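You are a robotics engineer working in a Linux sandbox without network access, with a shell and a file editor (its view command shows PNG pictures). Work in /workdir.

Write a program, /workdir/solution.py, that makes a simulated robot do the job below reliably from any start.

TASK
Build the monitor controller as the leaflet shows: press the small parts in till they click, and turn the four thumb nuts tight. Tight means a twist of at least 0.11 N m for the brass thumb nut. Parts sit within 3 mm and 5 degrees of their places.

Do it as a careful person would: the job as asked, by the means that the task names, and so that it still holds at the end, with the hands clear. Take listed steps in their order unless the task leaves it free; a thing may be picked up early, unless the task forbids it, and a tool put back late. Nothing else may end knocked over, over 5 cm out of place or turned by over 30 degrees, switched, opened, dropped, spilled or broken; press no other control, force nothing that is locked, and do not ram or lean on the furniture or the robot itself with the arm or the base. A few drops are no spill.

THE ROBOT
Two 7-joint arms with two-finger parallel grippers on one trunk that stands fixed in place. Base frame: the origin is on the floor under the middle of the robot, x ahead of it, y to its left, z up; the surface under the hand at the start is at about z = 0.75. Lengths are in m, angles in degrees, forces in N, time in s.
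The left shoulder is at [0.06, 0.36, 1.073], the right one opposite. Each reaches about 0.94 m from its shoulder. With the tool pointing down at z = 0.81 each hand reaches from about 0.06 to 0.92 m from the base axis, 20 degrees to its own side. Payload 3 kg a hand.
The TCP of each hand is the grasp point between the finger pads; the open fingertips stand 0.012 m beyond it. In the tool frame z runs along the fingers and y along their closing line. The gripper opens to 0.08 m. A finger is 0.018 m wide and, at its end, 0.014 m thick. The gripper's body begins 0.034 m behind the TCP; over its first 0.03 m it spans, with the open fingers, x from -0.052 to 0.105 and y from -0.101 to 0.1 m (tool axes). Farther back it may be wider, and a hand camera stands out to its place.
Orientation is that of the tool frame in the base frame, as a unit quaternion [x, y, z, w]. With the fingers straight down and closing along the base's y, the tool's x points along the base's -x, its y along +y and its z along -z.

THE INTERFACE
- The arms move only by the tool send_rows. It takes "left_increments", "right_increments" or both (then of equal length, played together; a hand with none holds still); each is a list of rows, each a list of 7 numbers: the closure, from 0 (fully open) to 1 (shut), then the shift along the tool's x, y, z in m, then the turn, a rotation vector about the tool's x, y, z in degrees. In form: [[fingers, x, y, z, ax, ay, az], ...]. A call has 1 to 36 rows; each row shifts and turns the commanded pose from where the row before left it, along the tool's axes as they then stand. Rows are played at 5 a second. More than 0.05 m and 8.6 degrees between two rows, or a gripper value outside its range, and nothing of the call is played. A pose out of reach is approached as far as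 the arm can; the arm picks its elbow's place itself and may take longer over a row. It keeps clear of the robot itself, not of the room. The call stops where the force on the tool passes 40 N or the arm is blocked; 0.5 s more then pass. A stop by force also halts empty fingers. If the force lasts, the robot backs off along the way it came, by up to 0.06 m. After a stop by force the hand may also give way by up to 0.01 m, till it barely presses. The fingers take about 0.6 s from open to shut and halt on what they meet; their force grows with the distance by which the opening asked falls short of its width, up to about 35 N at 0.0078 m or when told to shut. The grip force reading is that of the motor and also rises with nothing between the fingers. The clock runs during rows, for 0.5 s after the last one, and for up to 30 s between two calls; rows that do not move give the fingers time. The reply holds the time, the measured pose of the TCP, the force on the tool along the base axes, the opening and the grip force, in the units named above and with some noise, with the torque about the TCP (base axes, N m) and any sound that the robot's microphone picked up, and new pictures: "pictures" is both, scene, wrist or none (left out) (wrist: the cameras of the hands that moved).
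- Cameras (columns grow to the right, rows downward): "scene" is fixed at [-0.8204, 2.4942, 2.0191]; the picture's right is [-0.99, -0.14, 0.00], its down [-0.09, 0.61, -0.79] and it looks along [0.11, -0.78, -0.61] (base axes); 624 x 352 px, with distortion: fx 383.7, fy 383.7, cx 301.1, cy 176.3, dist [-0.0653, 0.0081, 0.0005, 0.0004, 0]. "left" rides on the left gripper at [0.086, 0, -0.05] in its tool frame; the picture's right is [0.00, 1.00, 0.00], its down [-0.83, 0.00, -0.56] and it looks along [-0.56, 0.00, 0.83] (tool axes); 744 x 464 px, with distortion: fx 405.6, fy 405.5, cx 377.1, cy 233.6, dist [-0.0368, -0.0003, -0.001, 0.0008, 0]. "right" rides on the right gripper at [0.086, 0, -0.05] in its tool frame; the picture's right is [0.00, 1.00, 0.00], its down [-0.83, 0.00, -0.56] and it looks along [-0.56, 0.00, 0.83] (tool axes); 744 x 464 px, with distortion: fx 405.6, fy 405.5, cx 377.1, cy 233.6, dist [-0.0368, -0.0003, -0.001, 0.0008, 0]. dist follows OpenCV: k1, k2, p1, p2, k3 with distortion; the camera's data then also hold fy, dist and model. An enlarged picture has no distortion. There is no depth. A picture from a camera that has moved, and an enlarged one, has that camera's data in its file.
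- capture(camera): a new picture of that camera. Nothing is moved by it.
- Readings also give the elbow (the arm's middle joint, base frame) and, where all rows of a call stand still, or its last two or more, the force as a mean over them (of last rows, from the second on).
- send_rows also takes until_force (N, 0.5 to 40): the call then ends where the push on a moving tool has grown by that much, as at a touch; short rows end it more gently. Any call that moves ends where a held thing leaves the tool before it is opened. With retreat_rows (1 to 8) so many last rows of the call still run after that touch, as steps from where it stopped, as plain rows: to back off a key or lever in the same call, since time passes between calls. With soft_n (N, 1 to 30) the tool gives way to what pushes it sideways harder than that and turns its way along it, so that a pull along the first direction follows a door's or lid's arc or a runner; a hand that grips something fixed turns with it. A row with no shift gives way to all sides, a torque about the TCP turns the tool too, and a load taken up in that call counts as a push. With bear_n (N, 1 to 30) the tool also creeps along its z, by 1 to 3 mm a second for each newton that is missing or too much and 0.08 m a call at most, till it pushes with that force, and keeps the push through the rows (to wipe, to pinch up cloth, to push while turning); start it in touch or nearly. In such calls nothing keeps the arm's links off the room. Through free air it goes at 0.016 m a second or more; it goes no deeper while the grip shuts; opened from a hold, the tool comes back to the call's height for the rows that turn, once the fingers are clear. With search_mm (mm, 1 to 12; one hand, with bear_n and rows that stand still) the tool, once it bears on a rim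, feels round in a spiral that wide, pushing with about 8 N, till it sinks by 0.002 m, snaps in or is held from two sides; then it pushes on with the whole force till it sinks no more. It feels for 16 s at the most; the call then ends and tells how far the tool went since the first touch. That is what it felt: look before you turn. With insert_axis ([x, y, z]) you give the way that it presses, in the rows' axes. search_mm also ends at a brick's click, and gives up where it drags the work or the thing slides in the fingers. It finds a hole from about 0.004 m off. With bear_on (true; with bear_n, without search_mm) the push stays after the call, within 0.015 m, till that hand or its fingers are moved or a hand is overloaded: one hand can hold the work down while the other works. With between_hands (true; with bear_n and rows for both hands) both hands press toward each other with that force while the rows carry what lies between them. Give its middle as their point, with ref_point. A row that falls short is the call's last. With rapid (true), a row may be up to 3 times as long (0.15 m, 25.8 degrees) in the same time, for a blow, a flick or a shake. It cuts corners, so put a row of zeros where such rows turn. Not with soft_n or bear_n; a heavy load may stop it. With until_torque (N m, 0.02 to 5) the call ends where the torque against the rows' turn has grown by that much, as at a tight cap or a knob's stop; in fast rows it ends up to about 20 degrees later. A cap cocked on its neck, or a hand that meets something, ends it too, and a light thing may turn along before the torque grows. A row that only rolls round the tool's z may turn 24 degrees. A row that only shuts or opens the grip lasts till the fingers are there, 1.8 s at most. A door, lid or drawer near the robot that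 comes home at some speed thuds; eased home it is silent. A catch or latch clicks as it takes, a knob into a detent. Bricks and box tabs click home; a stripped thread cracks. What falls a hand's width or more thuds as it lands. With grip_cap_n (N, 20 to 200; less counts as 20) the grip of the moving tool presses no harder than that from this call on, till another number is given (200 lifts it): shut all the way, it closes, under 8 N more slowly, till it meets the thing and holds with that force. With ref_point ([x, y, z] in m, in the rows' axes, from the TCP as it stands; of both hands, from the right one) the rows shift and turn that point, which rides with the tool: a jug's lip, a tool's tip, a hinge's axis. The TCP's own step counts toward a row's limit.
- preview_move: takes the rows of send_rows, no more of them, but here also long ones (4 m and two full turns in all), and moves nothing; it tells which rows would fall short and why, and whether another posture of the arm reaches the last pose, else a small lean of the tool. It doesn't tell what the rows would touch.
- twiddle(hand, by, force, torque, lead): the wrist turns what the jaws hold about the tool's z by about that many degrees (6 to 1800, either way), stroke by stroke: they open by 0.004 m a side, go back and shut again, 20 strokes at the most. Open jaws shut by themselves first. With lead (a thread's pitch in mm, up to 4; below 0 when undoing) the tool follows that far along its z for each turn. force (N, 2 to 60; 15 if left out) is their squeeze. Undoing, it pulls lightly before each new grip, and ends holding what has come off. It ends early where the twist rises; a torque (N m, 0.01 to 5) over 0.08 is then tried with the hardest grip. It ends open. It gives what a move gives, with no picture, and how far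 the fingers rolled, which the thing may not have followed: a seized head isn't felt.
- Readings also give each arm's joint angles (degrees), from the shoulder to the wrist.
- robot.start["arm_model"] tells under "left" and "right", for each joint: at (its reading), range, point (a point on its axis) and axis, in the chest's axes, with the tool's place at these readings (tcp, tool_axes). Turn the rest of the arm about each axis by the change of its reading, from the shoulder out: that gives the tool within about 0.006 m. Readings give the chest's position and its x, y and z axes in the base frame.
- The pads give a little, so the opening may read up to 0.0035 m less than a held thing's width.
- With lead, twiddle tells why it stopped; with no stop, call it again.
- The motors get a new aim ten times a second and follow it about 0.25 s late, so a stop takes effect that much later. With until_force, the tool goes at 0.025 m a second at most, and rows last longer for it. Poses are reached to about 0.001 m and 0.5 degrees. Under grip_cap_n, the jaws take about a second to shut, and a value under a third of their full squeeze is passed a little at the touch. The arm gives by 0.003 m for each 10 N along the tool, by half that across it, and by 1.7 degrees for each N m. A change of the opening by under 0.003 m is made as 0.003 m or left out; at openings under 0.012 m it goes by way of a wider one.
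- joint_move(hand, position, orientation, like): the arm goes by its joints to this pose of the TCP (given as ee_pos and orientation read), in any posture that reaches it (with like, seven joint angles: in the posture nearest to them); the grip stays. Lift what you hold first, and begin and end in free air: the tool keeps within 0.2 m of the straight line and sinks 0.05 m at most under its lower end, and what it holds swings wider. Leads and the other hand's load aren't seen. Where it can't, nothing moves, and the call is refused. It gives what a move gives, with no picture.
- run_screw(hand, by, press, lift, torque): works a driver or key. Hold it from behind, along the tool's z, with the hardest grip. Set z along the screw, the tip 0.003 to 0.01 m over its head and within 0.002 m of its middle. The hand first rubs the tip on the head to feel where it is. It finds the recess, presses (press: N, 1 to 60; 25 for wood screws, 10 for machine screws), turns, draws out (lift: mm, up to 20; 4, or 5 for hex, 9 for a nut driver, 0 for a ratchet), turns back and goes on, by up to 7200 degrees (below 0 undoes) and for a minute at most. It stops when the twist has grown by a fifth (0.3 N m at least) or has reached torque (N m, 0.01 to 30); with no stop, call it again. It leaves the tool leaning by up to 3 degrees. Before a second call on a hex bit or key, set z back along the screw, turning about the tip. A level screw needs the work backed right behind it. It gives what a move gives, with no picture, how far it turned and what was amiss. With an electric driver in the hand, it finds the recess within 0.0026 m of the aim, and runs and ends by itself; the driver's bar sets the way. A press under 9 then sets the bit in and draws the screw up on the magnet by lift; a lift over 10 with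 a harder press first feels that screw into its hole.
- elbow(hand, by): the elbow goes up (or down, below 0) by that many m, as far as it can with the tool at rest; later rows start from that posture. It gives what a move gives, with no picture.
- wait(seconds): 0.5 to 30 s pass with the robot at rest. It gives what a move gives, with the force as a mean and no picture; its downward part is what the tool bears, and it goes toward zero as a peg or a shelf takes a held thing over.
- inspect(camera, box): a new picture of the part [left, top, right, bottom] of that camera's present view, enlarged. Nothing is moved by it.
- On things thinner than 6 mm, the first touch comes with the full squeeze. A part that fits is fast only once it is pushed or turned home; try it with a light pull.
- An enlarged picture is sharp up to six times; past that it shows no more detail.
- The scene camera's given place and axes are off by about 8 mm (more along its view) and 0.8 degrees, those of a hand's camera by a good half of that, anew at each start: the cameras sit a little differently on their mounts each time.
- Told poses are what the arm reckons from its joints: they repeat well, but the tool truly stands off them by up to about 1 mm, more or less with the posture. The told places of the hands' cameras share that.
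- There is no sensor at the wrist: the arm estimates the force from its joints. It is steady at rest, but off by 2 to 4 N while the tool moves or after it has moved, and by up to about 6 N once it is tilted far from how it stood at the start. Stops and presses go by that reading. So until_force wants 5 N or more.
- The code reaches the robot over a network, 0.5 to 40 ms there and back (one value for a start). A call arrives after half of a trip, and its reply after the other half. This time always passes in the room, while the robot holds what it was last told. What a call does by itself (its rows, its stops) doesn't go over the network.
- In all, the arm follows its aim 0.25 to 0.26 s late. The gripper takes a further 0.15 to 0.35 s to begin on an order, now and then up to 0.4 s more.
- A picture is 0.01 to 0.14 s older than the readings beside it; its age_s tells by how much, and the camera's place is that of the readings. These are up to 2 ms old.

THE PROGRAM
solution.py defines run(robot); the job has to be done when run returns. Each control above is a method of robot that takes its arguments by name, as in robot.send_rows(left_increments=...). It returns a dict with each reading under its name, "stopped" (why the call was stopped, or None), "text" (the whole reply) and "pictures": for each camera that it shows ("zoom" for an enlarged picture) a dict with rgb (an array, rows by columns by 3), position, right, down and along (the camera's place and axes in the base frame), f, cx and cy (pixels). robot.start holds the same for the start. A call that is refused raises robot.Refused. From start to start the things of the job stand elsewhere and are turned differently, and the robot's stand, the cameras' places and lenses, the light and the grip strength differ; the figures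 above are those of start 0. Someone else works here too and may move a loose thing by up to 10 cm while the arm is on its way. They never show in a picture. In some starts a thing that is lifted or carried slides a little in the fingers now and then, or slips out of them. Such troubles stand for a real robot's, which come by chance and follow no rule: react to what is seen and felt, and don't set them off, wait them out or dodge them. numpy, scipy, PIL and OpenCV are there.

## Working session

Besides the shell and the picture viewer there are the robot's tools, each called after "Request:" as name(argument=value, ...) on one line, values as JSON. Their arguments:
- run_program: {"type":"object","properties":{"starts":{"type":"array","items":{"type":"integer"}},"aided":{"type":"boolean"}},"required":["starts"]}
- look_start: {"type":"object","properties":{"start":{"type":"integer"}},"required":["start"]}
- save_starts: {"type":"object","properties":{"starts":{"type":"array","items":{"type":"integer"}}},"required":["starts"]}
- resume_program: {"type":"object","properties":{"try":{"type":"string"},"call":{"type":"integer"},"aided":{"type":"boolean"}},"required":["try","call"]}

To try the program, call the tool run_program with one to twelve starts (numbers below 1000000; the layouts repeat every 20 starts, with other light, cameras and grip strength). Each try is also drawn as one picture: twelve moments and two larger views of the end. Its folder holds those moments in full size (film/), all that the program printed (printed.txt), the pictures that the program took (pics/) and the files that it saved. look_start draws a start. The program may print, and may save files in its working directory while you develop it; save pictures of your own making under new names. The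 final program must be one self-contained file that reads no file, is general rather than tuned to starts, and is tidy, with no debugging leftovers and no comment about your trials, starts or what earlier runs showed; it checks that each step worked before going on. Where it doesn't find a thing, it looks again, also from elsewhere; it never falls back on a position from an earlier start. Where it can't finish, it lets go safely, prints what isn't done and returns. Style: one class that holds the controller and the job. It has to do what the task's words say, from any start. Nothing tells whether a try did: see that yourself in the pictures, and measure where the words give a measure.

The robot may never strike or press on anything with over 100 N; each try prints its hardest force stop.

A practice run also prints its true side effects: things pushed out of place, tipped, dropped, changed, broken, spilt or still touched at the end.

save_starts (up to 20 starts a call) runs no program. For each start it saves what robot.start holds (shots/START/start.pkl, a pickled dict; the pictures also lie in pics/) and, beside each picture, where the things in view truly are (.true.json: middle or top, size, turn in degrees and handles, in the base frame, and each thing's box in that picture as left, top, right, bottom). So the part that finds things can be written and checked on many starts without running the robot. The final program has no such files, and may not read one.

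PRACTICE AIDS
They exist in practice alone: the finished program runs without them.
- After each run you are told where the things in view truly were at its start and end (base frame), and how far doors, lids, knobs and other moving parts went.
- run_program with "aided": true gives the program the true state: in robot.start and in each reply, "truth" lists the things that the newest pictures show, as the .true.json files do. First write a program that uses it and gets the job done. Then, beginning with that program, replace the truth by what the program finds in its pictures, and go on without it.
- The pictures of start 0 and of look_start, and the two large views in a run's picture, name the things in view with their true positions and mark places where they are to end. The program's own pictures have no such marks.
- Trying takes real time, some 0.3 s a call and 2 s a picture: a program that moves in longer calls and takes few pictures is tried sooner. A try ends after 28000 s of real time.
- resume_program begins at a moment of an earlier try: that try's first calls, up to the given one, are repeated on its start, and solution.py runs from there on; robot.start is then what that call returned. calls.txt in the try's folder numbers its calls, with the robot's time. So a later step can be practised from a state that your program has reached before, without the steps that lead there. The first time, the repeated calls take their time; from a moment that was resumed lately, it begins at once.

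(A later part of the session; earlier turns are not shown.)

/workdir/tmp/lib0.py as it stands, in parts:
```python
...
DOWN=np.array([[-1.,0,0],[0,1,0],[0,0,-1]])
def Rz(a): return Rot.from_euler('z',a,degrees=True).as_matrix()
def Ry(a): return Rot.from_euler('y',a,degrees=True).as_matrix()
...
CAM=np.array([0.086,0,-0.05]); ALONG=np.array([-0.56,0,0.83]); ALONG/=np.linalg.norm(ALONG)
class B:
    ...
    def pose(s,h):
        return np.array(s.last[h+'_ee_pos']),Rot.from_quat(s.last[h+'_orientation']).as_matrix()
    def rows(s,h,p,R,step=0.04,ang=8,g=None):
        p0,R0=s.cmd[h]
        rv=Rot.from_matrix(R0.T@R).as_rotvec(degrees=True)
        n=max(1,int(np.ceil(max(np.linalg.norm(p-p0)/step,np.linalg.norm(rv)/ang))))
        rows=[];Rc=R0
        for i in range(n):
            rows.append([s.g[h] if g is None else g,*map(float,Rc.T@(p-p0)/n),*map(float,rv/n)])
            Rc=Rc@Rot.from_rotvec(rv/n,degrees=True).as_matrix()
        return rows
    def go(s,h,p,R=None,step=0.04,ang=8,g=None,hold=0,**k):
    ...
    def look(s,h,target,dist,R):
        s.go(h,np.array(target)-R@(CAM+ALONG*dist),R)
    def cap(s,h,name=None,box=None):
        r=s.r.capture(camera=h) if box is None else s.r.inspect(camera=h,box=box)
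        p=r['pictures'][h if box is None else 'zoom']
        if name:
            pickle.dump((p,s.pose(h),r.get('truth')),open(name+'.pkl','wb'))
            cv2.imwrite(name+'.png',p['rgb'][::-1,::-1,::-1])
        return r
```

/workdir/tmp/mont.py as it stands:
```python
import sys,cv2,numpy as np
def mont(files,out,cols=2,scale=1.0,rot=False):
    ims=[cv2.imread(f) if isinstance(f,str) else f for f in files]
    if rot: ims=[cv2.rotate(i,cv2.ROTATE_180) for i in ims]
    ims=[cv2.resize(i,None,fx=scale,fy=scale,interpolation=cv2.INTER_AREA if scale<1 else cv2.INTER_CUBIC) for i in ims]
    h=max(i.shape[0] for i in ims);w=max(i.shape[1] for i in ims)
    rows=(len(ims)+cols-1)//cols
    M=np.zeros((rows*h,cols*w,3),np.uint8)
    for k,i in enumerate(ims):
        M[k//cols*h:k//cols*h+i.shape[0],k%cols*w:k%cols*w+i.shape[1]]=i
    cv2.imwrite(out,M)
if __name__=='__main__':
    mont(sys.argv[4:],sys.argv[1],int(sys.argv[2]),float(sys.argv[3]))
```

Request:
run_program(starts=[0], aided=true)

```text
start 0: the program ran to its end; ended at 12 s after 16 calls; force stops 0; side effects: none; picture: runs/003_start0/film.png
truly, at the start (base frame, m): steel controller base middle [0.551, -0.01, 0.784], turned -90.0 degrees; green controller board middle [0.428, 0.184, 0.77], turned 175.0 degrees; white spacer middle [0.646, -0.075, 0.771], turned 124.0 degrees; clear cover middle [0.57, 0.205, 0.767], turned -90.0 degrees; red firmware module middle [0.64, -0.268, 0.76], turned 104.0 degrees; yellow voltage jumper middle [0.658, -0.171, 0.761], turned 18.0 degrees; brass thumb nut middle [0.675, -0.294, 0.763], turned -65.0 degrees; brass thumb nut middle [0.589, -0.294, 0.763], turned 171.0 degrees; yellow cloth middle [0.804, 0.422, 0.772], its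 own corners [[0.694, 0.391, 0.751], [0.817, 0.386, 0.751], [0.848, 0.503, 0.751], [0.775, 0.368, 0.772]], 18% lying open; leaflet middle [0.838, -0.005, 0.883], turned -90.0 degrees; blue kit board middle [0.551, -0.01, 0.758], turned -90.0 degrees
truly, at the end (base frame, m): steel controller base middle [0.551, -0.01, 0.784], turned -90.0 degrees; green controller board middle [0.428, 0.184, 0.77], turned 175.0 degrees; white spacer middle [0.493, 0.321, 0.764], turned -177.0 degrees; white spacer middle [0.431, -0.073, 0.771], turned -123.0 degrees; white spacer middle [0.646, -0.075, 0.771], turned 124.0 degrees; clear cover middle [0.57, 0.205, 0.767], turned -90.0 degrees; black heat sink middle [0.365, 0.055, 0.759], turned 123.0 degrees; red firmware module middle [0.64, -0.268, 0.76], turned 104.0 degrees; blue audio module middle [0.491, -0.193, 0.76], turned 151.0 degrees; orange fuse middle [0.423, 0.08, 0.76], turned -53.0 degrees; yellow voltage jumper middle [0.658, -0.171, 0.761], turned 18.0 degrees; brass thumb nut middle [0.471, 0.032, 0.763], turned -164.0 degrees; brass thumb nut middle [0.675, -0.294, 0.763], turned -65.0 degrees; brass thumb nut middle [0.589, -0.294, 0.763], turned 171.0 degrees; brass thumb nut middle [0.42, -0.181, 0.763], turned 18.0 degrees; blue kit board middle [0.551, -0.01, 0.758], turned -90.0 degrees
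, 0.771], 'size': [0.012, 0.012, 0.028], 'yaw': 124.0, 'tilt': 0, 'foot_top_z': [0.757, 0.785]}, {'name': 'clear cover', 'centre': [0.57, 0.205, 0.767], 'size': [0.146, 0.058, 0.003], 'yaw': -90.0, 'tilt': 0, 'foot_top_z': [0.765, 0.768]}, {'name': 'red firmware module', 'centre': [0.64, -0.268, 0.76], 'size': [0.016, 0.006, 0.022], 'yaw': 104.0, 'tilt': 90, 'foot_top_z': [0.757, 0.763]}, {'name': 'yellow voltage jumper', 'centre': [0.658, -0.171, 0.761], 'size': [0.011, 0.008, 0.022], 'yaw': 18.0, 'tilt': 96, 'foot_top_z': [0.756, 0.767]}, {'name': 'brass thumb nut', 'centre': [0.675, -0.294, 0.763], 'size': [0.018, 0.018, 0.012], 'yaw': -65.0, 'tilt': 0, 'foot_top_z': [0.757, 0.769]}, {'name': 'brass thumb nut', 'centre': [0.589, -0.294, 0.763], 'size': [0.018, 0.018, 0.012], 'yaw': 171.0, 'tilt': 0, 'foot_top_z': [0.757, 0.769]}, {'name': 'yellow cloth', 'centre': [0.804, 0.422, 0.772], 'corners': [[0.691, 0.396, 0.764], [0.694, 0.391, 0.751], [0.892, 0.422, 0.773], [0.875, 0.496, 0.752]], 'top_z': 0.826, 'own_corners': [[0.694, 0.391, 0.751], [0.817, 0.386, 0.751], [0.848, 0.503, 0.751], [0.775, 0.368, 0.772]], 'lies_open': 0.18}, {'name': 'leaflet', 'centre': [0.838, -0.005, 0.883], 'size': [0.42, 0.193, 0.265], 'yaw': -90.0, 'tilt': 0, 'foot_top_z': [0.75, 1.015]}, {'name': 'blue kit board', 'centre': [0.551, -0.01, 0.758], 'size': [0.64, 0.32, 0.016], 'yaw': -90.0, 'tilt': 0, 'foot_top_z': [0.75, 0.766]}]
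right err mm [-0.2 -0.4 -0.5] [ 0.11 -0.11 -0.  ] [3.0, -9.2, -1.9, 130.9, -0.2, 58.2, 1.2] [-1.1, 0.4, -1.1] 1.6
left err mm [ 0.29  0.1  -0.26] [0.19 0.19 0.27] [23.5, 20.4, 10.8, 95.5, -19.5, 49.3, 44.1] [0.1, -1.7, 1.9] 3.7
taken
dict_keys(['stopped', 'text', 'taken', 'truth', 'pictures'])
2.14 times; it has an f, cx and cy of its own
{'position': array([ 0.5704, -0.0048,  1.0943]), 'right': array([-0.0025,  1.    ,  0.0016]), 'down': array([5.869e-01, 2.000e-04, 8.097e-01]), 'along': array([ 0.8097,  0.003 , -0.5869]), 'f': 866.9, 'cx': -27.6, 'cy': 29.0, 'age_s': 0.078, 'rgb': (462, 744, 3)}
left err mm [ 0.01  0.4  -0.56] [-0.03 -0.03 -0.11] [8.5, 20.7, 12.2, 100.0, 7.3, 91.7, 19.2] [0.3, 1.5, 1.5] 6.1
left err mm [-0.72  0.   -0.36] [-0.03 -0.03 -0.11] [8.1, 23.3, 11.2, 123.3, 7.1, 66.3, 14.9] [-0.7, 2.5, 1.8] 7.7
left err mm [ 0.2 -0.4 -1. ] [ 0.11  0.23 -0.23] [-1.0, -8.8, 2.2, 130.5, 0.3, 58.5, 0.8] [-1.7, -0.9, 0.6] 10.6
right err mm [-0.19 -0.3   0.64] [-0.18 -0.06 -0.19] [12.2, 29.1, 7.0, 86.4, 7.3, 96.9, 18.3] [-0.3, 0.5, -2.1] 12.4
```

```bash
cd /workdir; ls -R runs/003_start0 | head -80; cat runs/003_start0/calls.txt
```

```text
runs/003_start0:
calls.txt
film
film.png
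leaf.pkl
leaf.png
leaf00.pkl
leaf00.png
leaf01.pkl
leaf01.png
leaf10.pkl
leaf10.png
leaf11.pkl
leaf11.png
leaf20.pkl
leaf20.png
leaf21.pkl
leaf21.png
pics
printed.txt
solution.py
top1.pkl
top1.png
top2.pkl
top2.png
top3.pkl
top3.png

runs/003_start0/film:
00_0s.png
01_0s.png
02_6s.png
03_6s.png
04_6s.png
05_6s.png
06_12s.png
07_12s.png
08_12s.png
09_12s.png
10_12s.png
11_12s.png

runs/003_start0/pics:
000_left.json
000_left.png
000_right.json
000_right.png
000_scene.json
000_scene.png
003_left.json
003_left.png
004_zoom.json
004_zoom.png
005_zoom.json
005_zoom.png
006_zoom.json
006_zoom.png
007_zoom.json
007_zoom.png
008_zoom.json
008_zoom.png
009_zoom.json
009_zoom.png
012_left.json
012_left.png
014_left.json
014_left.png
018_right.json
018_right.png
1 1.6 s send_rows
2 3.7 s send_rows
3 3.7 s capture
4 3.8 s inspect
5 3.8 s inspect
6 3.9 s inspect
7 3.9 s inspect
8 3.9 s inspect
9 4.0 s inspect
10 6.1 s send_rows
11 6.2 s capture
12 7.7 s send_rows
13 7.7 s capture
14 10.6 s send_rows
15 12.4 s send_rows
16 12.4 s capture
```

View /workdir/runs/003_start0/film.png

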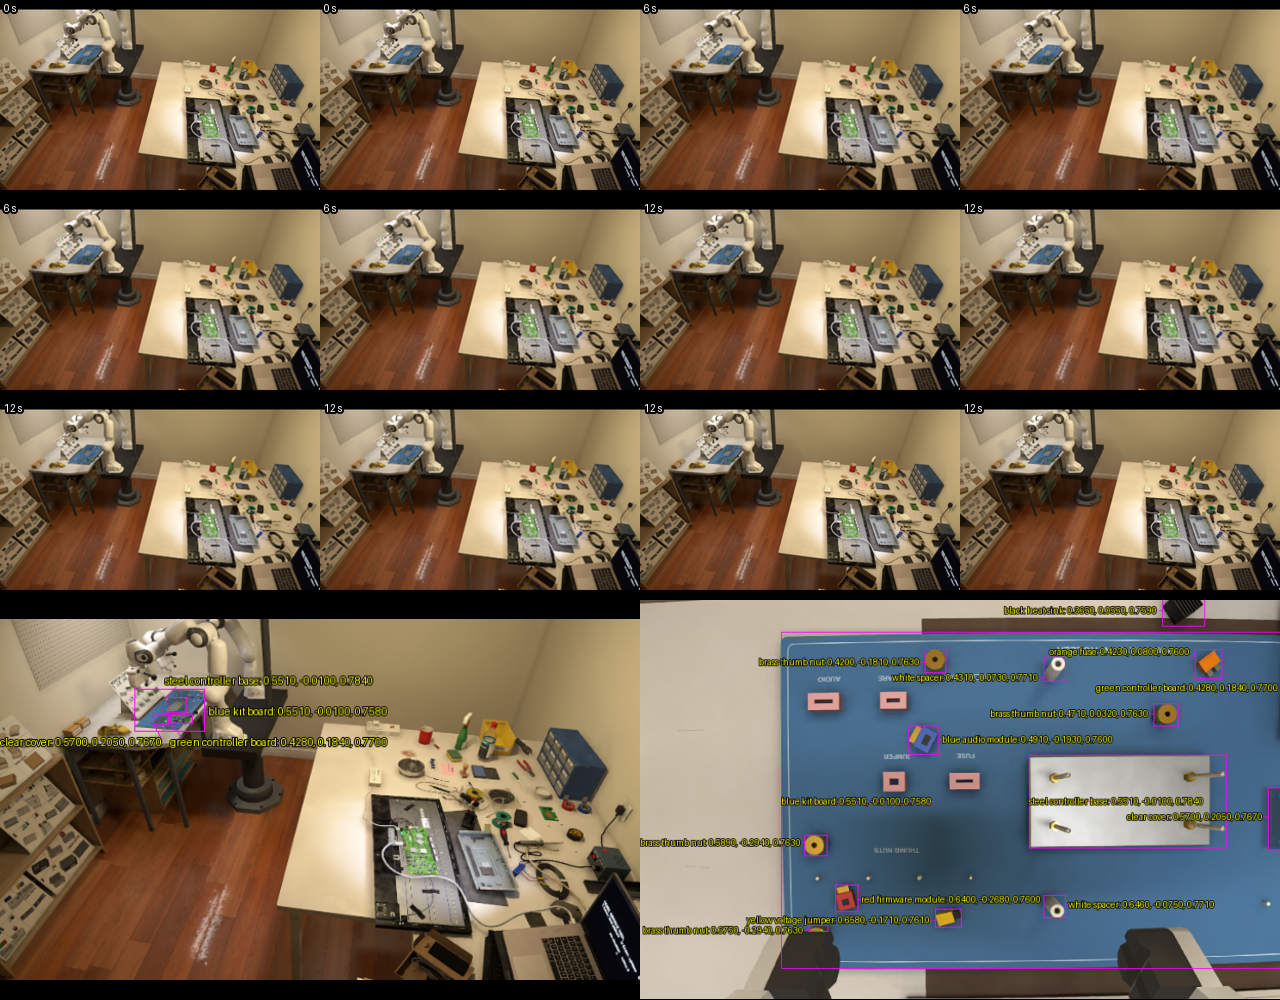

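```bash
cd /workdir; R=runs/003_start0; python3 tmp/mont.py tmp/m.png 2 1 $R/leaf21.png $R/leaf11.png $R/leaf20.png $R/leaf10.png $R/leaf01.png $R/leaf00.png
```

```text
(no output)
```

View /workdir/runs/003_start0/leaf.png

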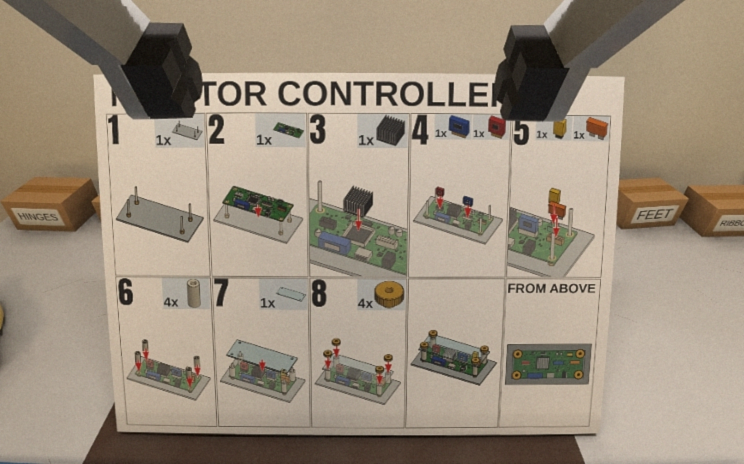

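View /workdir/tmp/m.png

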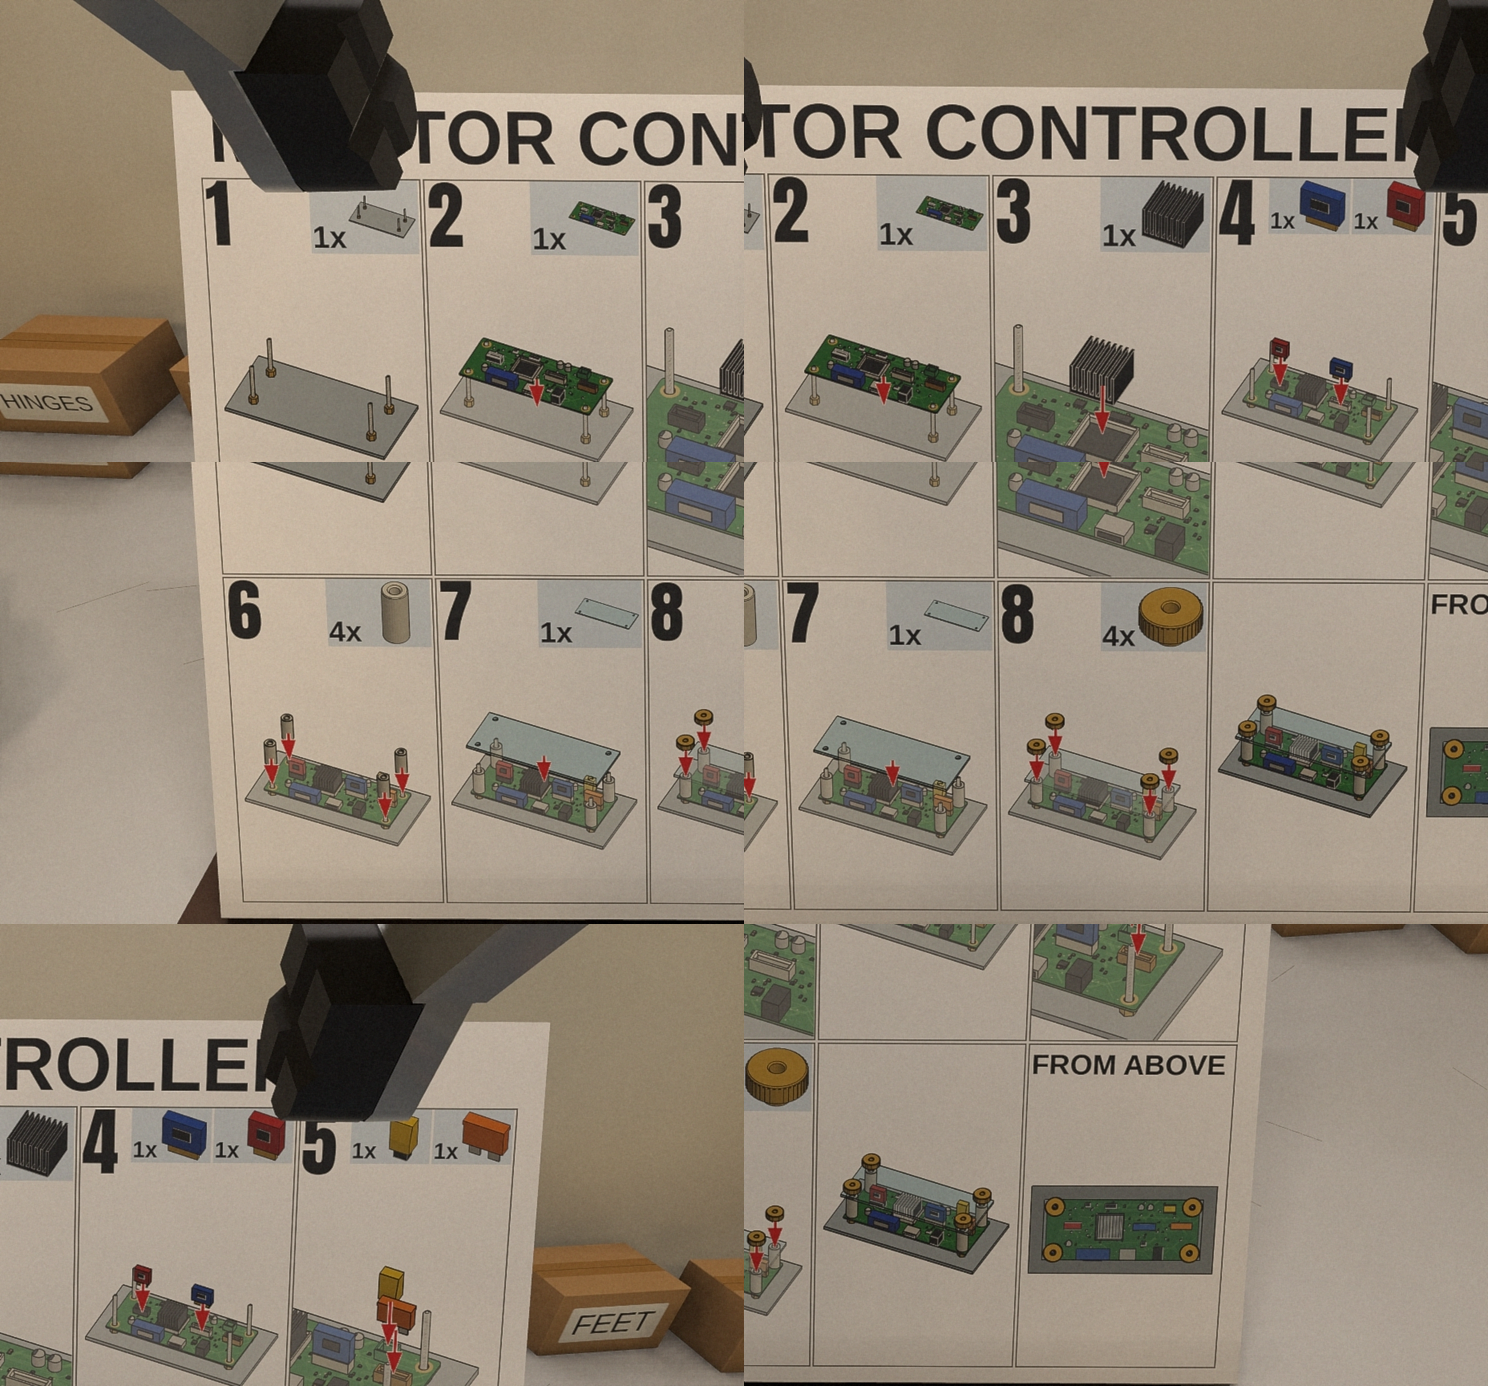

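```bash
cd /workdir; R=runs/003_start0; python3 tmp/mont.py tmp/m.png 2 1 $R/top1.png $R/top3.png $R/top2.png
```

```text
(no output)
```

View /workdir/tmp/m.png

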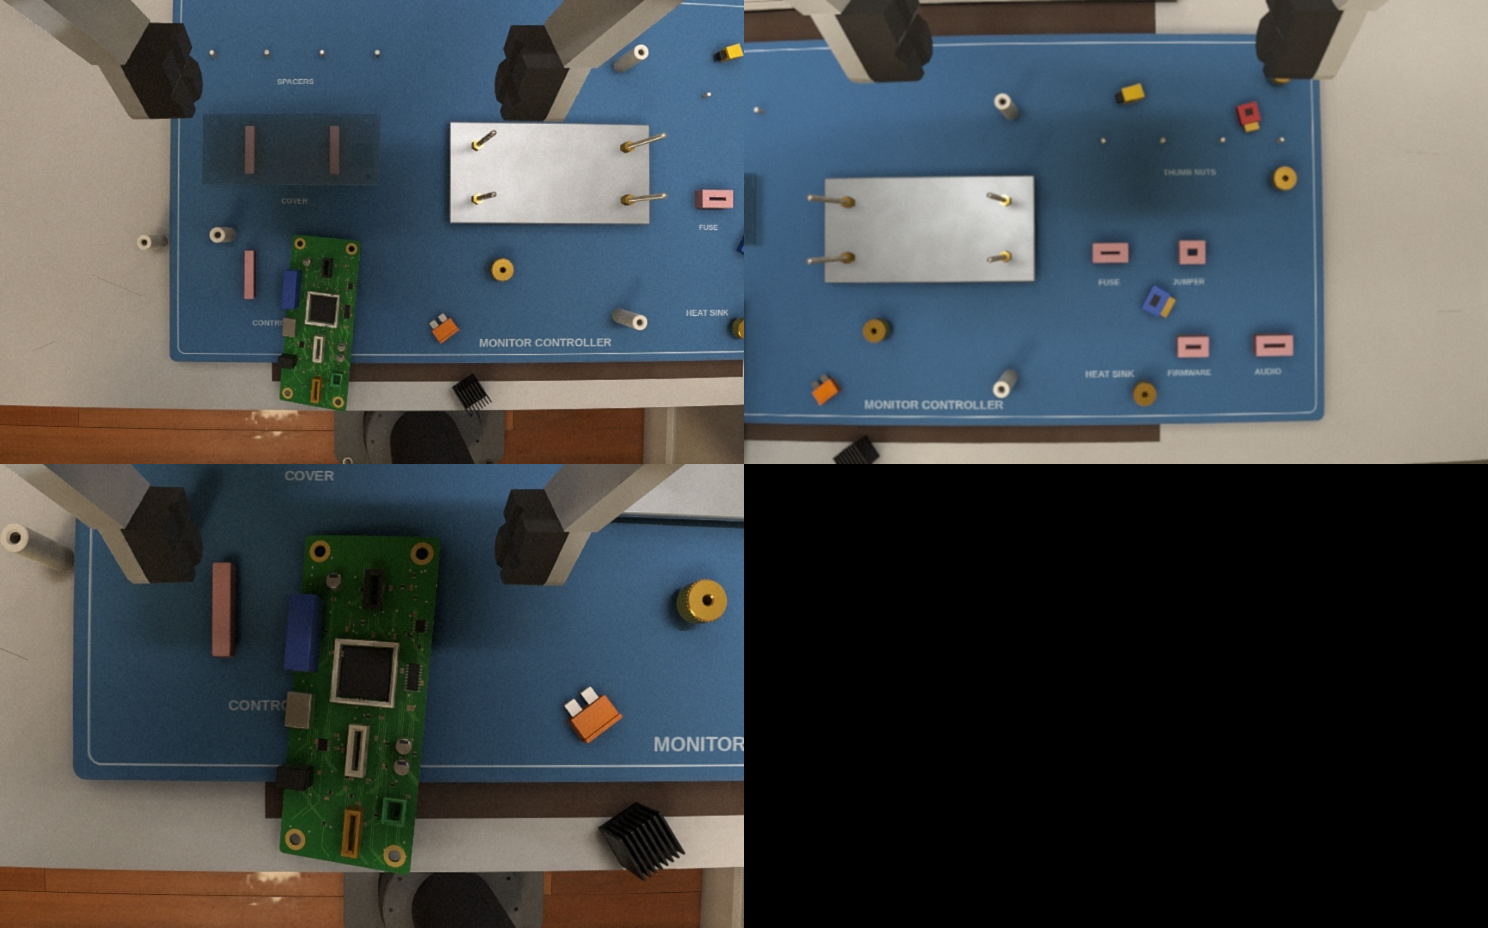

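```bash
cd /workdir; cat tmp/lib0.py > solution.py; cat >> solution.py <<'E'
def campose(pos,target,up=(0,0,1)):
    a=np.array(target,float)-pos; a/=np.linalg.norm(a)
    d=np.array(up,float)-a*np.dot(a,up); d/=np.linalg.norm(d)
    r=np.cross(d,a)
    C=np.array([r,d,a]).T
    Ct=np.array([[0,1,0],[-ALONG[2],0,ALONG[0]],ALONG]).T
    R=C@Ct.T
    return np.array(pos)-R@CAM,R
def run(robot):
    b=B(robot)
    b.go('right',[0.55,-0.12,1.10],DOWN)
    p,R=campose(np.array([0.55,0.25,1.14]),[0.55,-0.12,1.14])
    print(p,R)
    b.go('left',p,R)
    b.cap('left','g0')
    b.cap('left','g0z',[220,130,530,340])
    b.go('right',[0.55,-0.12,1.10],g=0.8,hold=5)
    b.cap('left','g1z',[220,130,530,340])
    b.go('right',[0.55,-0.12,1.10],Rz(90)@DOWN)
    b.cap('left','g2z',[220,130,530,340])
    b.cap('right','own1')
    b.go('right',[0.55,-0.12,1.10],g=0.,hold=5)
    b.cap('left','g3z',[220,130,530,340])
    b.go('right',[0.55,-0.12,1.10],Rz(-90)@DOWN)
    b.cap('left','g4z',[220,130,530,340])
E
```

```text
(no output)
```

Request:
run_program(starts=[0])

```text
start 0: the program ran to its end; ended at 18 s after 13 calls; force stops 0; side effects: none; picture: runs/004_start0/film.png
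truly, at the start (base frame, m): steel controller base middle [0.551, -0.01, 0.784], turned -90.0 degrees; green controller board middle [0.428, 0.184, 0.77], turned 175.0 degrees; white spacer middle [0.646, -0.075, 0.771], turned 124.0 degrees; clear cover middle [0.57, 0.205, 0.767], turned -90.0 degrees; red firmware module middle [0.64, -0.268, 0.76], turned 104.0 degrees; yellow voltage jumper middle [0.658, -0.171, 0.761], turned 18.0 degrees; brass thumb nut middle [0.675, -0.294, 0.763], turned -65.0 degrees; brass thumb nut middle [0.589, -0.294, 0.763], turned 171.0 degrees; yellow cloth middle [0.804, 0.422, 0.772], its own corners [[0.694, 0.391, 0.751], [0.817, 0.386, 0.751], [0.848, 0.503, 0.751], [0.775, 0.368, 0.772]], 18% lying open; leaflet middle [0.838, -0.005, 0.883], turned -90.0 degrees; blue kit board middle [0.551, -0.01, 0.758], turned -90.0 degrees
truly, at the end (base frame, m): steel controller base middle [0.551, -0.01, 0.784], turned -90.0 degrees; green controller board middle [0.428, 0.184, 0.77], turned 175.0 degrees; white spacer middle [0.431, -0.073, 0.771], turned -123.0 degrees; white spacer middle [0.646, -0.075, 0.771], turned 124.0 degrees; clear cover middle [0.57, 0.205, 0.767], turned -90.0 degrees; red firmware module middle [0.64, -0.268, 0.76], turned 104.0 degrees; blue audio module middle [0.491, -0.193, 0.76], turned 151.0 degrees; yellow voltage jumper middle [0.658, -0.171, 0.761], turned 18.0 degrees; brass thumb nut middle [0.675, -0.294, 0.763], turned -65.0 degrees; brass thumb nut middle [0.589, -0.294, 0.763], turned 171.0 degrees; brass thumb nut middle [0.42, -0.181, 0.763], turned 18.0 degrees; blue kit board middle [0.551, -0.01, 0.758], turned -90.0 degrees; leaflet middle [0.838, -0.005, 0.883], turned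 -90.0 degrees
right err mm [-0.8 -0.4  0. ] [ 0.   -0.11  0.  ] [16.3, -1.7, 9.7, 116.2, 0.3, 65.4, 25.9] [-2.2, 0.3, -2.2] 1.5
[0.55       0.16045187 1.18332588] [[ 0.          1.          0.        ]
 [ 0.55930131  0.         -0.82896444]
 [-0.82896444  0.         -0.55930131]]
left err mm [-0.7  -0.05 -0.13] [ 0.07 -0.19 -0.18] [13.0, -10.7, -6.5, 124.3, 58.9, 71.4, -106.7] [1.1, 3.2, 0.4] 4.6
right err mm [-0.2 -0.2  0.1] [0. 0. 0.] [16.3, -1.6, 9.7, 116.1, 0.3, 65.5, 25.8] [-0.2, -1.8, 0.9] 7.0
right err mm [-0.1 -0.1  0.3] [-0.08  0.08  0.16] [17.1, -1.5, 8.9, 115.9, 0.3, 65.7, -64.3] [0.2, -1.6, -0.7] 10.0
right err mm [-0.1 -0.1  0.2] [-0.08  0.08  0.16] [17.1, -1.5, 8.9, 115.9, 0.3, 65.7, -64.2] [-0.1, -1.7, -0.5] 12.6
right err mm [-0.4 -0.3  0.2] [ 0.16  0.   -0.49] [14.5, -1.7, 11.4, 116.2, 0.5, 65.5, 116.2] [-2.9, -1.7, 0.3] 17.7
```

```bash
cd /workdir; R=runs/004_start0; python3 tmp/mont.py tmp/m.png 2 1 $R/g0.png $R/g0z.png $R/g1z.png $R/g2z.png $R/g3z.png $R/own1.png
```

```text
(no output)
```

View /workdir/tmp/m.png

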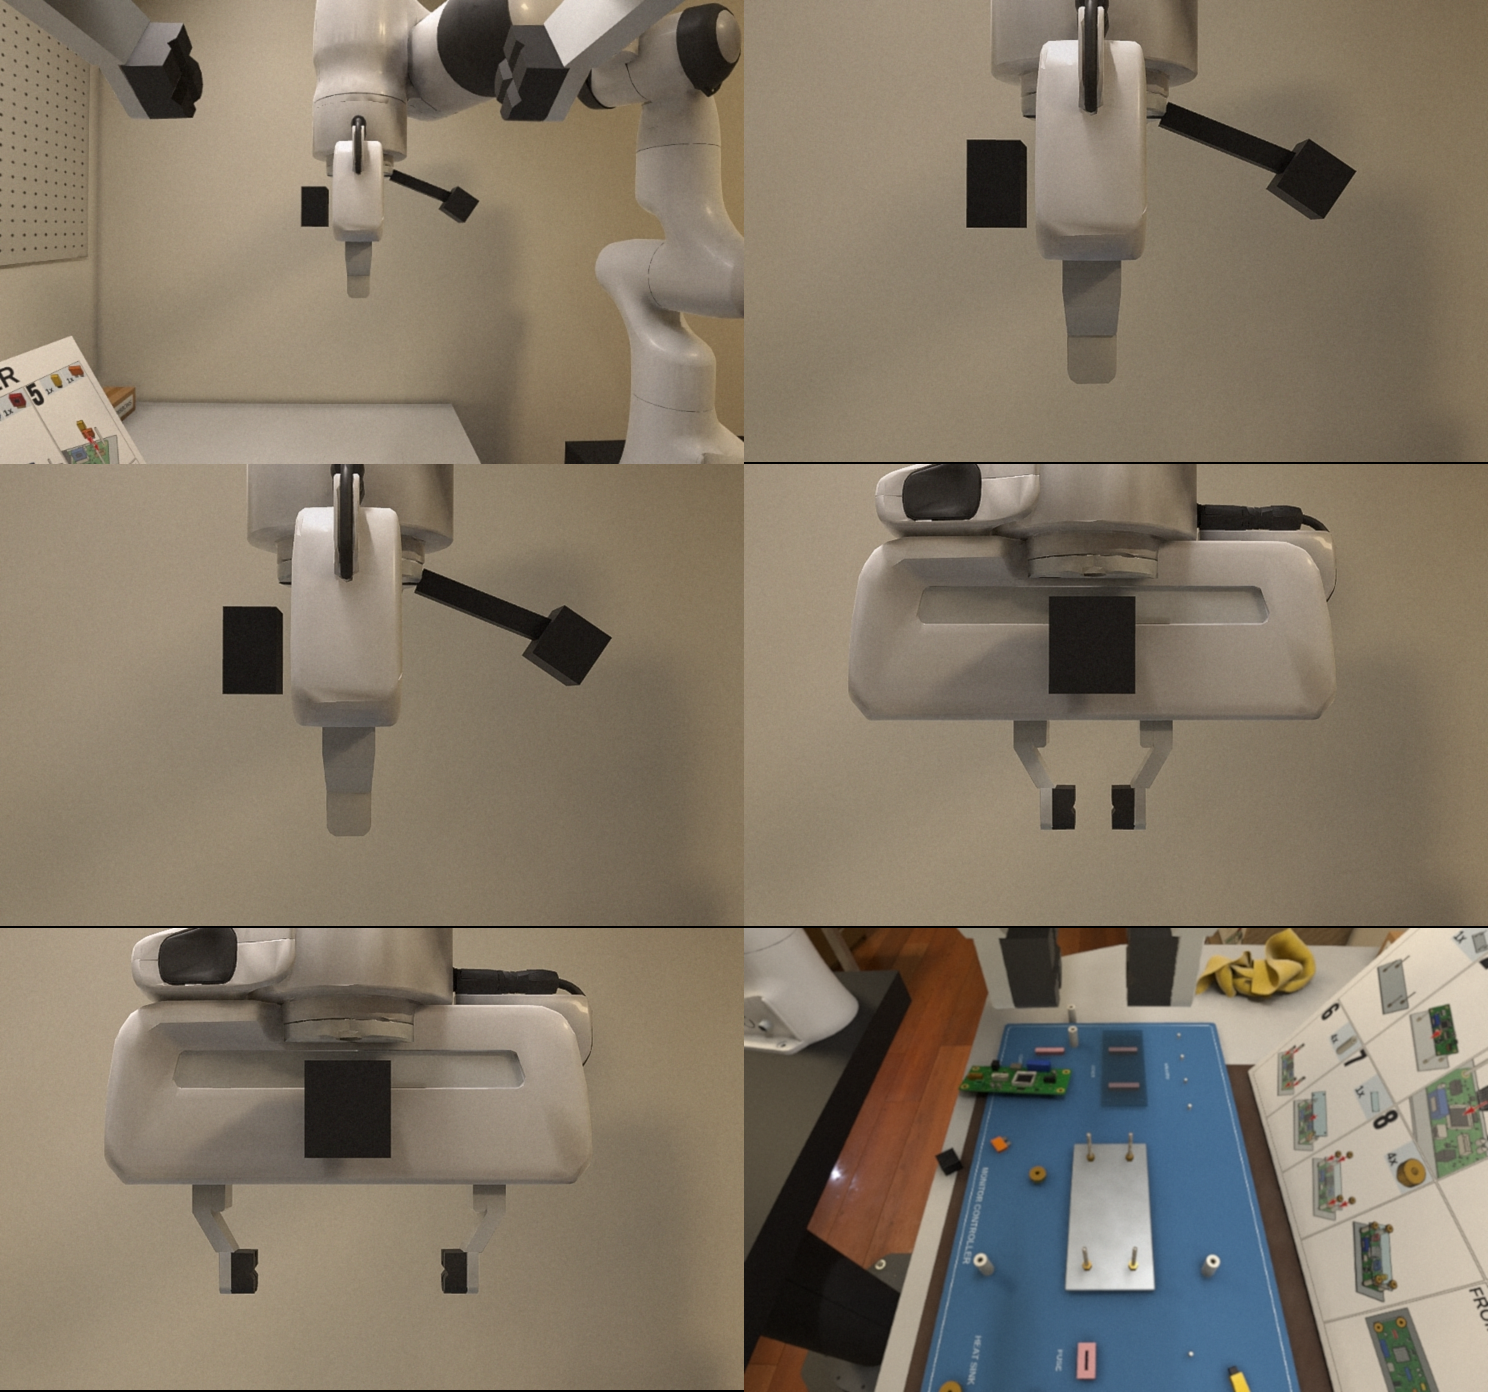

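```bash
cd /workdir; cat >> tmp/lib0.py <<'E'
    def zoom(s,h,target,size,name):
        p,R=s.pose(h)
        c=p+R@CAM; a=R@ALONG; r=R[:,1]; d=np.cross(a,r)
        v=np.array(target)-c; z=v@a
        P=s.r.start['pictures'][h]
        u=P['cx']+P['f']*v@r/z; w=P['cy']+P['f']*v@d/z; hw=P['f']*size/z/2; hh=hw*464/744
        box=[int(max(0,u-hw)),int(max(0,w-hh)),int(min(744,u+hw)),int(min(464,w+hh))]
        return s.cap(h,name,box)
E
cat tmp/lib0.py > solution.py; cat >> solution.py <<'E'
def run(robot):
    b=B(robot)
    pcb=np.array([0.481,0.002,0.76]); base=np.array([0.599,-0.001,0.78])
    b.go('right',[0.5,-0.4,1.1])
    k=0
    for yaw,tilt in [(-25,34),(-25,0),(-115,34),(-115,0),(65,34),(20,10),(-70,10)]:
        R=Rz(yaw)@Ry(tilt)@DOWN
        b.look('left',pcb,0.22,R)
        b.cap('left',f'pcb{k}')
        ax=Rz(-115)[:,0]
        for j,o in enumerate([-0.045,0,0.045]):
            b.zoom('left',pcb+ax*o,0.11 if yaw in(-115,65) else 0.095,f'pcb{k}_{j}')
        k+=1
    k=0
    for yaw,tilt in [(0,34),(0,0),(-90,34),(-90,0),(-45,-15)]:
        R=Rz(yaw)@Ry(tilt)@DOWN
        b.look('left',base,0.26,R)
        b.cap('left',f'base{k}')
        b.zoom('left',base,0.22,f'base{k}_z')
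        b.zoom('left',base+[-0.022,0.063,0.005],0.11,f'base{k}_s')
        k+=1
    for n,t in [('heat',[0.486,0.115,0.766]),('spacer',[0.658,0.138,0.771]),('cover',[0.616,0.26,0.767])]:
        for k,(yaw,tilt) in enumerate([(0,34),(0,-15),(-90,-15)]):
            b.look('left',t,0.2,Rz(yaw)@Ry(tilt)@DOWN)
            b.zoom('left',t,0.18 if n=='cover' else 0.06,f'{n}{k}')
    b.go('left',[0.5,0.4,1.1],DOWN)
    b.look('right',[0.58,-0.15,0.76],0.36,Ry(34)@DOWN)
    r=b.cap('right','rtop')
    T={t['name'].split()[-1] if 'module' not in t['name'] else t['name'].split()[0]:t for t in r['truth']}
    print(T)
    for n in ['red','blue','fuse','jumper','nut']:
        t=T[n]['centre'] if n not in('blue',) else [0.626,-0.124,0.76]
        for k,(yaw,tilt) in enumerate([(0,34),(0,-15),(90,-15),(-60,-15)]):
            b.look('right',t,0.2,Rz(yaw)@Ry(tilt)@DOWN)
            b.zoom('right',t,0.06,f'{n}{k}')
E
```

```text
(no output)
```

Request:
run_program(starts=[7], aided=true)

```text
start 7: the program crashed; ended at 31 s after 58 calls; force stops 0; side effects: none; picture: runs/005_start7/film.png
truly, at the start (base frame, m): steel controller base middle [0.599, -0.001, 0.784], turned -90.0 degrees; green controller board middle [0.481, 0.002, 0.764], turned -115.0 degrees; white spacer middle [0.619, 0.417, 0.764], turned -129.0 degrees; white spacer middle [0.566, 0.426, 0.764], turned -112.0 degrees; white spacer middle [0.746, 0.258, 0.771], turned 70.0 degrees; white spacer middle [0.658, 0.138, 0.771], turned 43.0 degrees; clear cover middle [0.616, 0.26, 0.767], turned -90.0 degrees; black heat sink middle [0.486, 0.115, 0.766], turned 43.0 degrees; blue audio module middle [0.626, -0.124, 0.76], turned 161.0 degrees; orange fuse middle [0.731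, 0.041, 0.76], turned 43.0 degrees; brass thumb nut middle [0.755, -0.154, 0.763], turned 131.0 degrees; brass thumb nut middle [0.535, -0.199, 0.763], turned 12.0 degrees; brass thumb nut middle [0.643, -0.195, 0.763], turned -15.0 degrees; brass thumb nut middle [0.69, -0.266, 0.763], turned -117.0 degrees; blue kit board middle [0.598, 0.045, 0.758], turned -90.0 degrees
truly, at the end (base frame, m): steel controller base middle [0.599, -0.001, 0.784], turned -90.0 degrees; green controller board middle [0.481, 0.002, 0.764], turned -115.0 degrees; white spacer middle [0.566, 0.426, 0.764], turned -112.0 degrees; black heat sink middle [0.486, 0.115, 0.766], turned 43.0 degrees; red firmware module middle [0.499, -0.271, 0.76], turned -26.0 degrees; blue audio module middle [0.626, -0.124, 0.76], turned 161.0 degrees; orange fuse middle [0.731, 0.041, 0.76], turned 43.0 degrees; yellow voltage jumper middle [0.494, -0.185, 0.761], turned 29.0 degrees; brass thumb nut middle [0.755, -0.154, 0.763], turned 131.0 degrees; brass thumb nut middle [0.535, -0.199, 0.763], turned 12.0 degrees; brass thumb nut middle [0.643, -0.195, 0.763], turned -15.0 degrees; brass thumb nut middle [0.69, -0.266, 0.763], turned -117.0 degrees; blue kit board middle [0.598, 0.045, 0.758], turned -90.0 degrees; leaflet middle [0.89, 0.04, 0.883], turned -90.0 degrees
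42.1, 17.3, 83.3, -3.3, 89.0, 16.5] [-0.5, 0.8, 0.3] 3.7
left err mm [0.48 0.04 0.03] [-0.11  0.02  0.29] [22.2, 11.7, 18.8, 134.0, -6.4, 35.0, 21.2] [-0.1, 0.3, -2.6] 5.5
left err mm [ 0.3  -0.65 -0.06] [ 0.25  0.17 -0.3 ] [32.6, 28.3, 22.6, 109.3, -42.7, 70.4, -36.6] [-1.4, -1.3, 2.1] 8.6
left err mm [0.64 0.12 0.43] [ 0.13  0.22 -0.32] [6.3, 17.2, 30.1, 127.9, -13.9, 38.1, -69.0] [-1.8, 0.2, 0.0] 10.5
left err mm [-0.6  -0.55  0.44] [ 2.19  4.13 15.55] [-54.5, 98.7, 86.5, 127.8, -79.7, 64.9, -208.6] [-0.1, 2.2, 0.0] 15.9
left err mm [28.88 41.42 -5.89] [-15.1   18.91  60.17] [-54.0, 98.2, 86.7, 127.6, -79.4, 65.2, -208.7] [-0.5, 2.7, -0.2] 16.8
left err mm [20.62 24.02 -5.69] [  2.82  31.01 148.35] [-54.1, 98.1, 86.6, 127.9, -79.8, 64.9, -208.6] [0.1, 2.8, -0.3] 17.8
left err mm [-254.6   131.7   -30.76] [  3.05  25.27 137.07] [-85.8, 78.8, 78.9, 162.6, -112.0, 34.9, -129.7] [-1.5, 1.1, 0.8] 20.4
left err mm [-74.68  62.8  -23.13] [  3.56  25.1  136.8 ] [-53.5, 73.8, 88.6, 132.0, -64.2, 64.0, -149.1] [-0.5, 0.6, 0.5] 22.1
left err mm [-145.5   146.7   -36.06] [ 22.17   5.24 171.99] [-68.6, 98.5, 86.5, 137.5, -67.7, 66.3, -208.8] [-1.5, -0.1, -1.3] 24.4
left err mm [-156.9   -57.92  -27.83] [ 22.5    5.53 172.04] [-35.0, 77.0, 89.8, 119.2, -63.3, 82.8, -194.8] [1.5, 1.5, -0.6] 26.1
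left err mm [-25.12 -91.08 -43.51] [ 22.1    5.48 172.2 ] [-16.0, 71.7, 77.1, 92.9, -52.0, 93.3, -162.2] [-2.1, -1.9, 1.7] 28.0
left err mm [ -44.51 -183.    -38.76] [ 22.26   5.8  172.15] [-18.6, 58.7, 68.1, 119.9, -93.5, 53.2, -82.3] [-2.3, 0.8, 0.8] 30.5
Traceback (most recent call last):
  File "solution.py", line 78, in run
    b.zoom('left',t,0.18 if n=='cover' else 0.06,f'{n}{k}')
    ~~~~~~^^^^^^^^^^^^^^^^^^^^^^^^^^^^^^^^^^^^^^^^^^^^^^^^^
  File "solution.py", line 53, in zoom
    return s.cap(h,name,box)
           ~~~~~^^^^^^^^^^^^
  File "solution.py", line 40, in cap
    r=s.r.capture(camera=h) if box is None else s.r.inspect(camera=h,box=box)
                                                ~~~~~~~~~~~^^^^^^^^^^^^^^^^^^
Refused: -51 is not a number from 0 to 744
```

```bash
cd /workdir; python3 - <<'E'
s=open('tmp/lib0.py').read()
a=s.index("    def rows("); b=s.index("    def go(")
s=s[:a]+'''    def split(s,h,R):
        Q=R@DOWN.T
        z=Q[:,2]; ax=np.cross([0,0,1.],z); n=np.linalg.norm(ax)
        sw=ax/n*np.arctan2(n,z[2]) if n>1e-9 else np.zeros(3)
        T=Rot.from_rotvec(-sw).as_matrix()@Q
        yaw=np.degrees(np.arctan2(T[1,0],T[0,0]))
        mid=-55 if h=='left' else 55
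        yaw=(yaw-mid+180)%360-180+mid
        return yaw,Rz(-yaw)@np.degrees(sw)
    def rows(s,h,p,R,step=0.04,ang=8,g=None):
        p0,R0=s.cmd[h]
        y0,s0=s.split(h,R0); y1,s1=s.split(h,R)
        n=max(1,int(np.ceil(max(np.linalg.norm(p-p0)/step,np.hypot(y1-y0,np.linalg.norm(s1-s0))/ang))))
        rows=[];Rc=R0
        for i in range(1,n+1):
            Rn=Rz(y0+(y1-y0)*i/n)@Rot.from_rotvec(s0+(s1-s0)*i/n,degrees=True).as_matrix()@DOWN
            rows.append([s.g[h] if g is None else g,*map(float,Rc.T@(p-p0)/n),*map(float,Rot.from_matrix(Rc.T@Rn).as_rotvec(degrees=True))])
            Rc=Rn
        return rows
'''+s[b:]
open('tmp/lib0.py','w').write(s)
t=open('solution.py').read()
open('solution.py','w').write(s+t[t.index('def run(robot)'):].replace("(65,34),",""))
E
```

```text
(no output)
```

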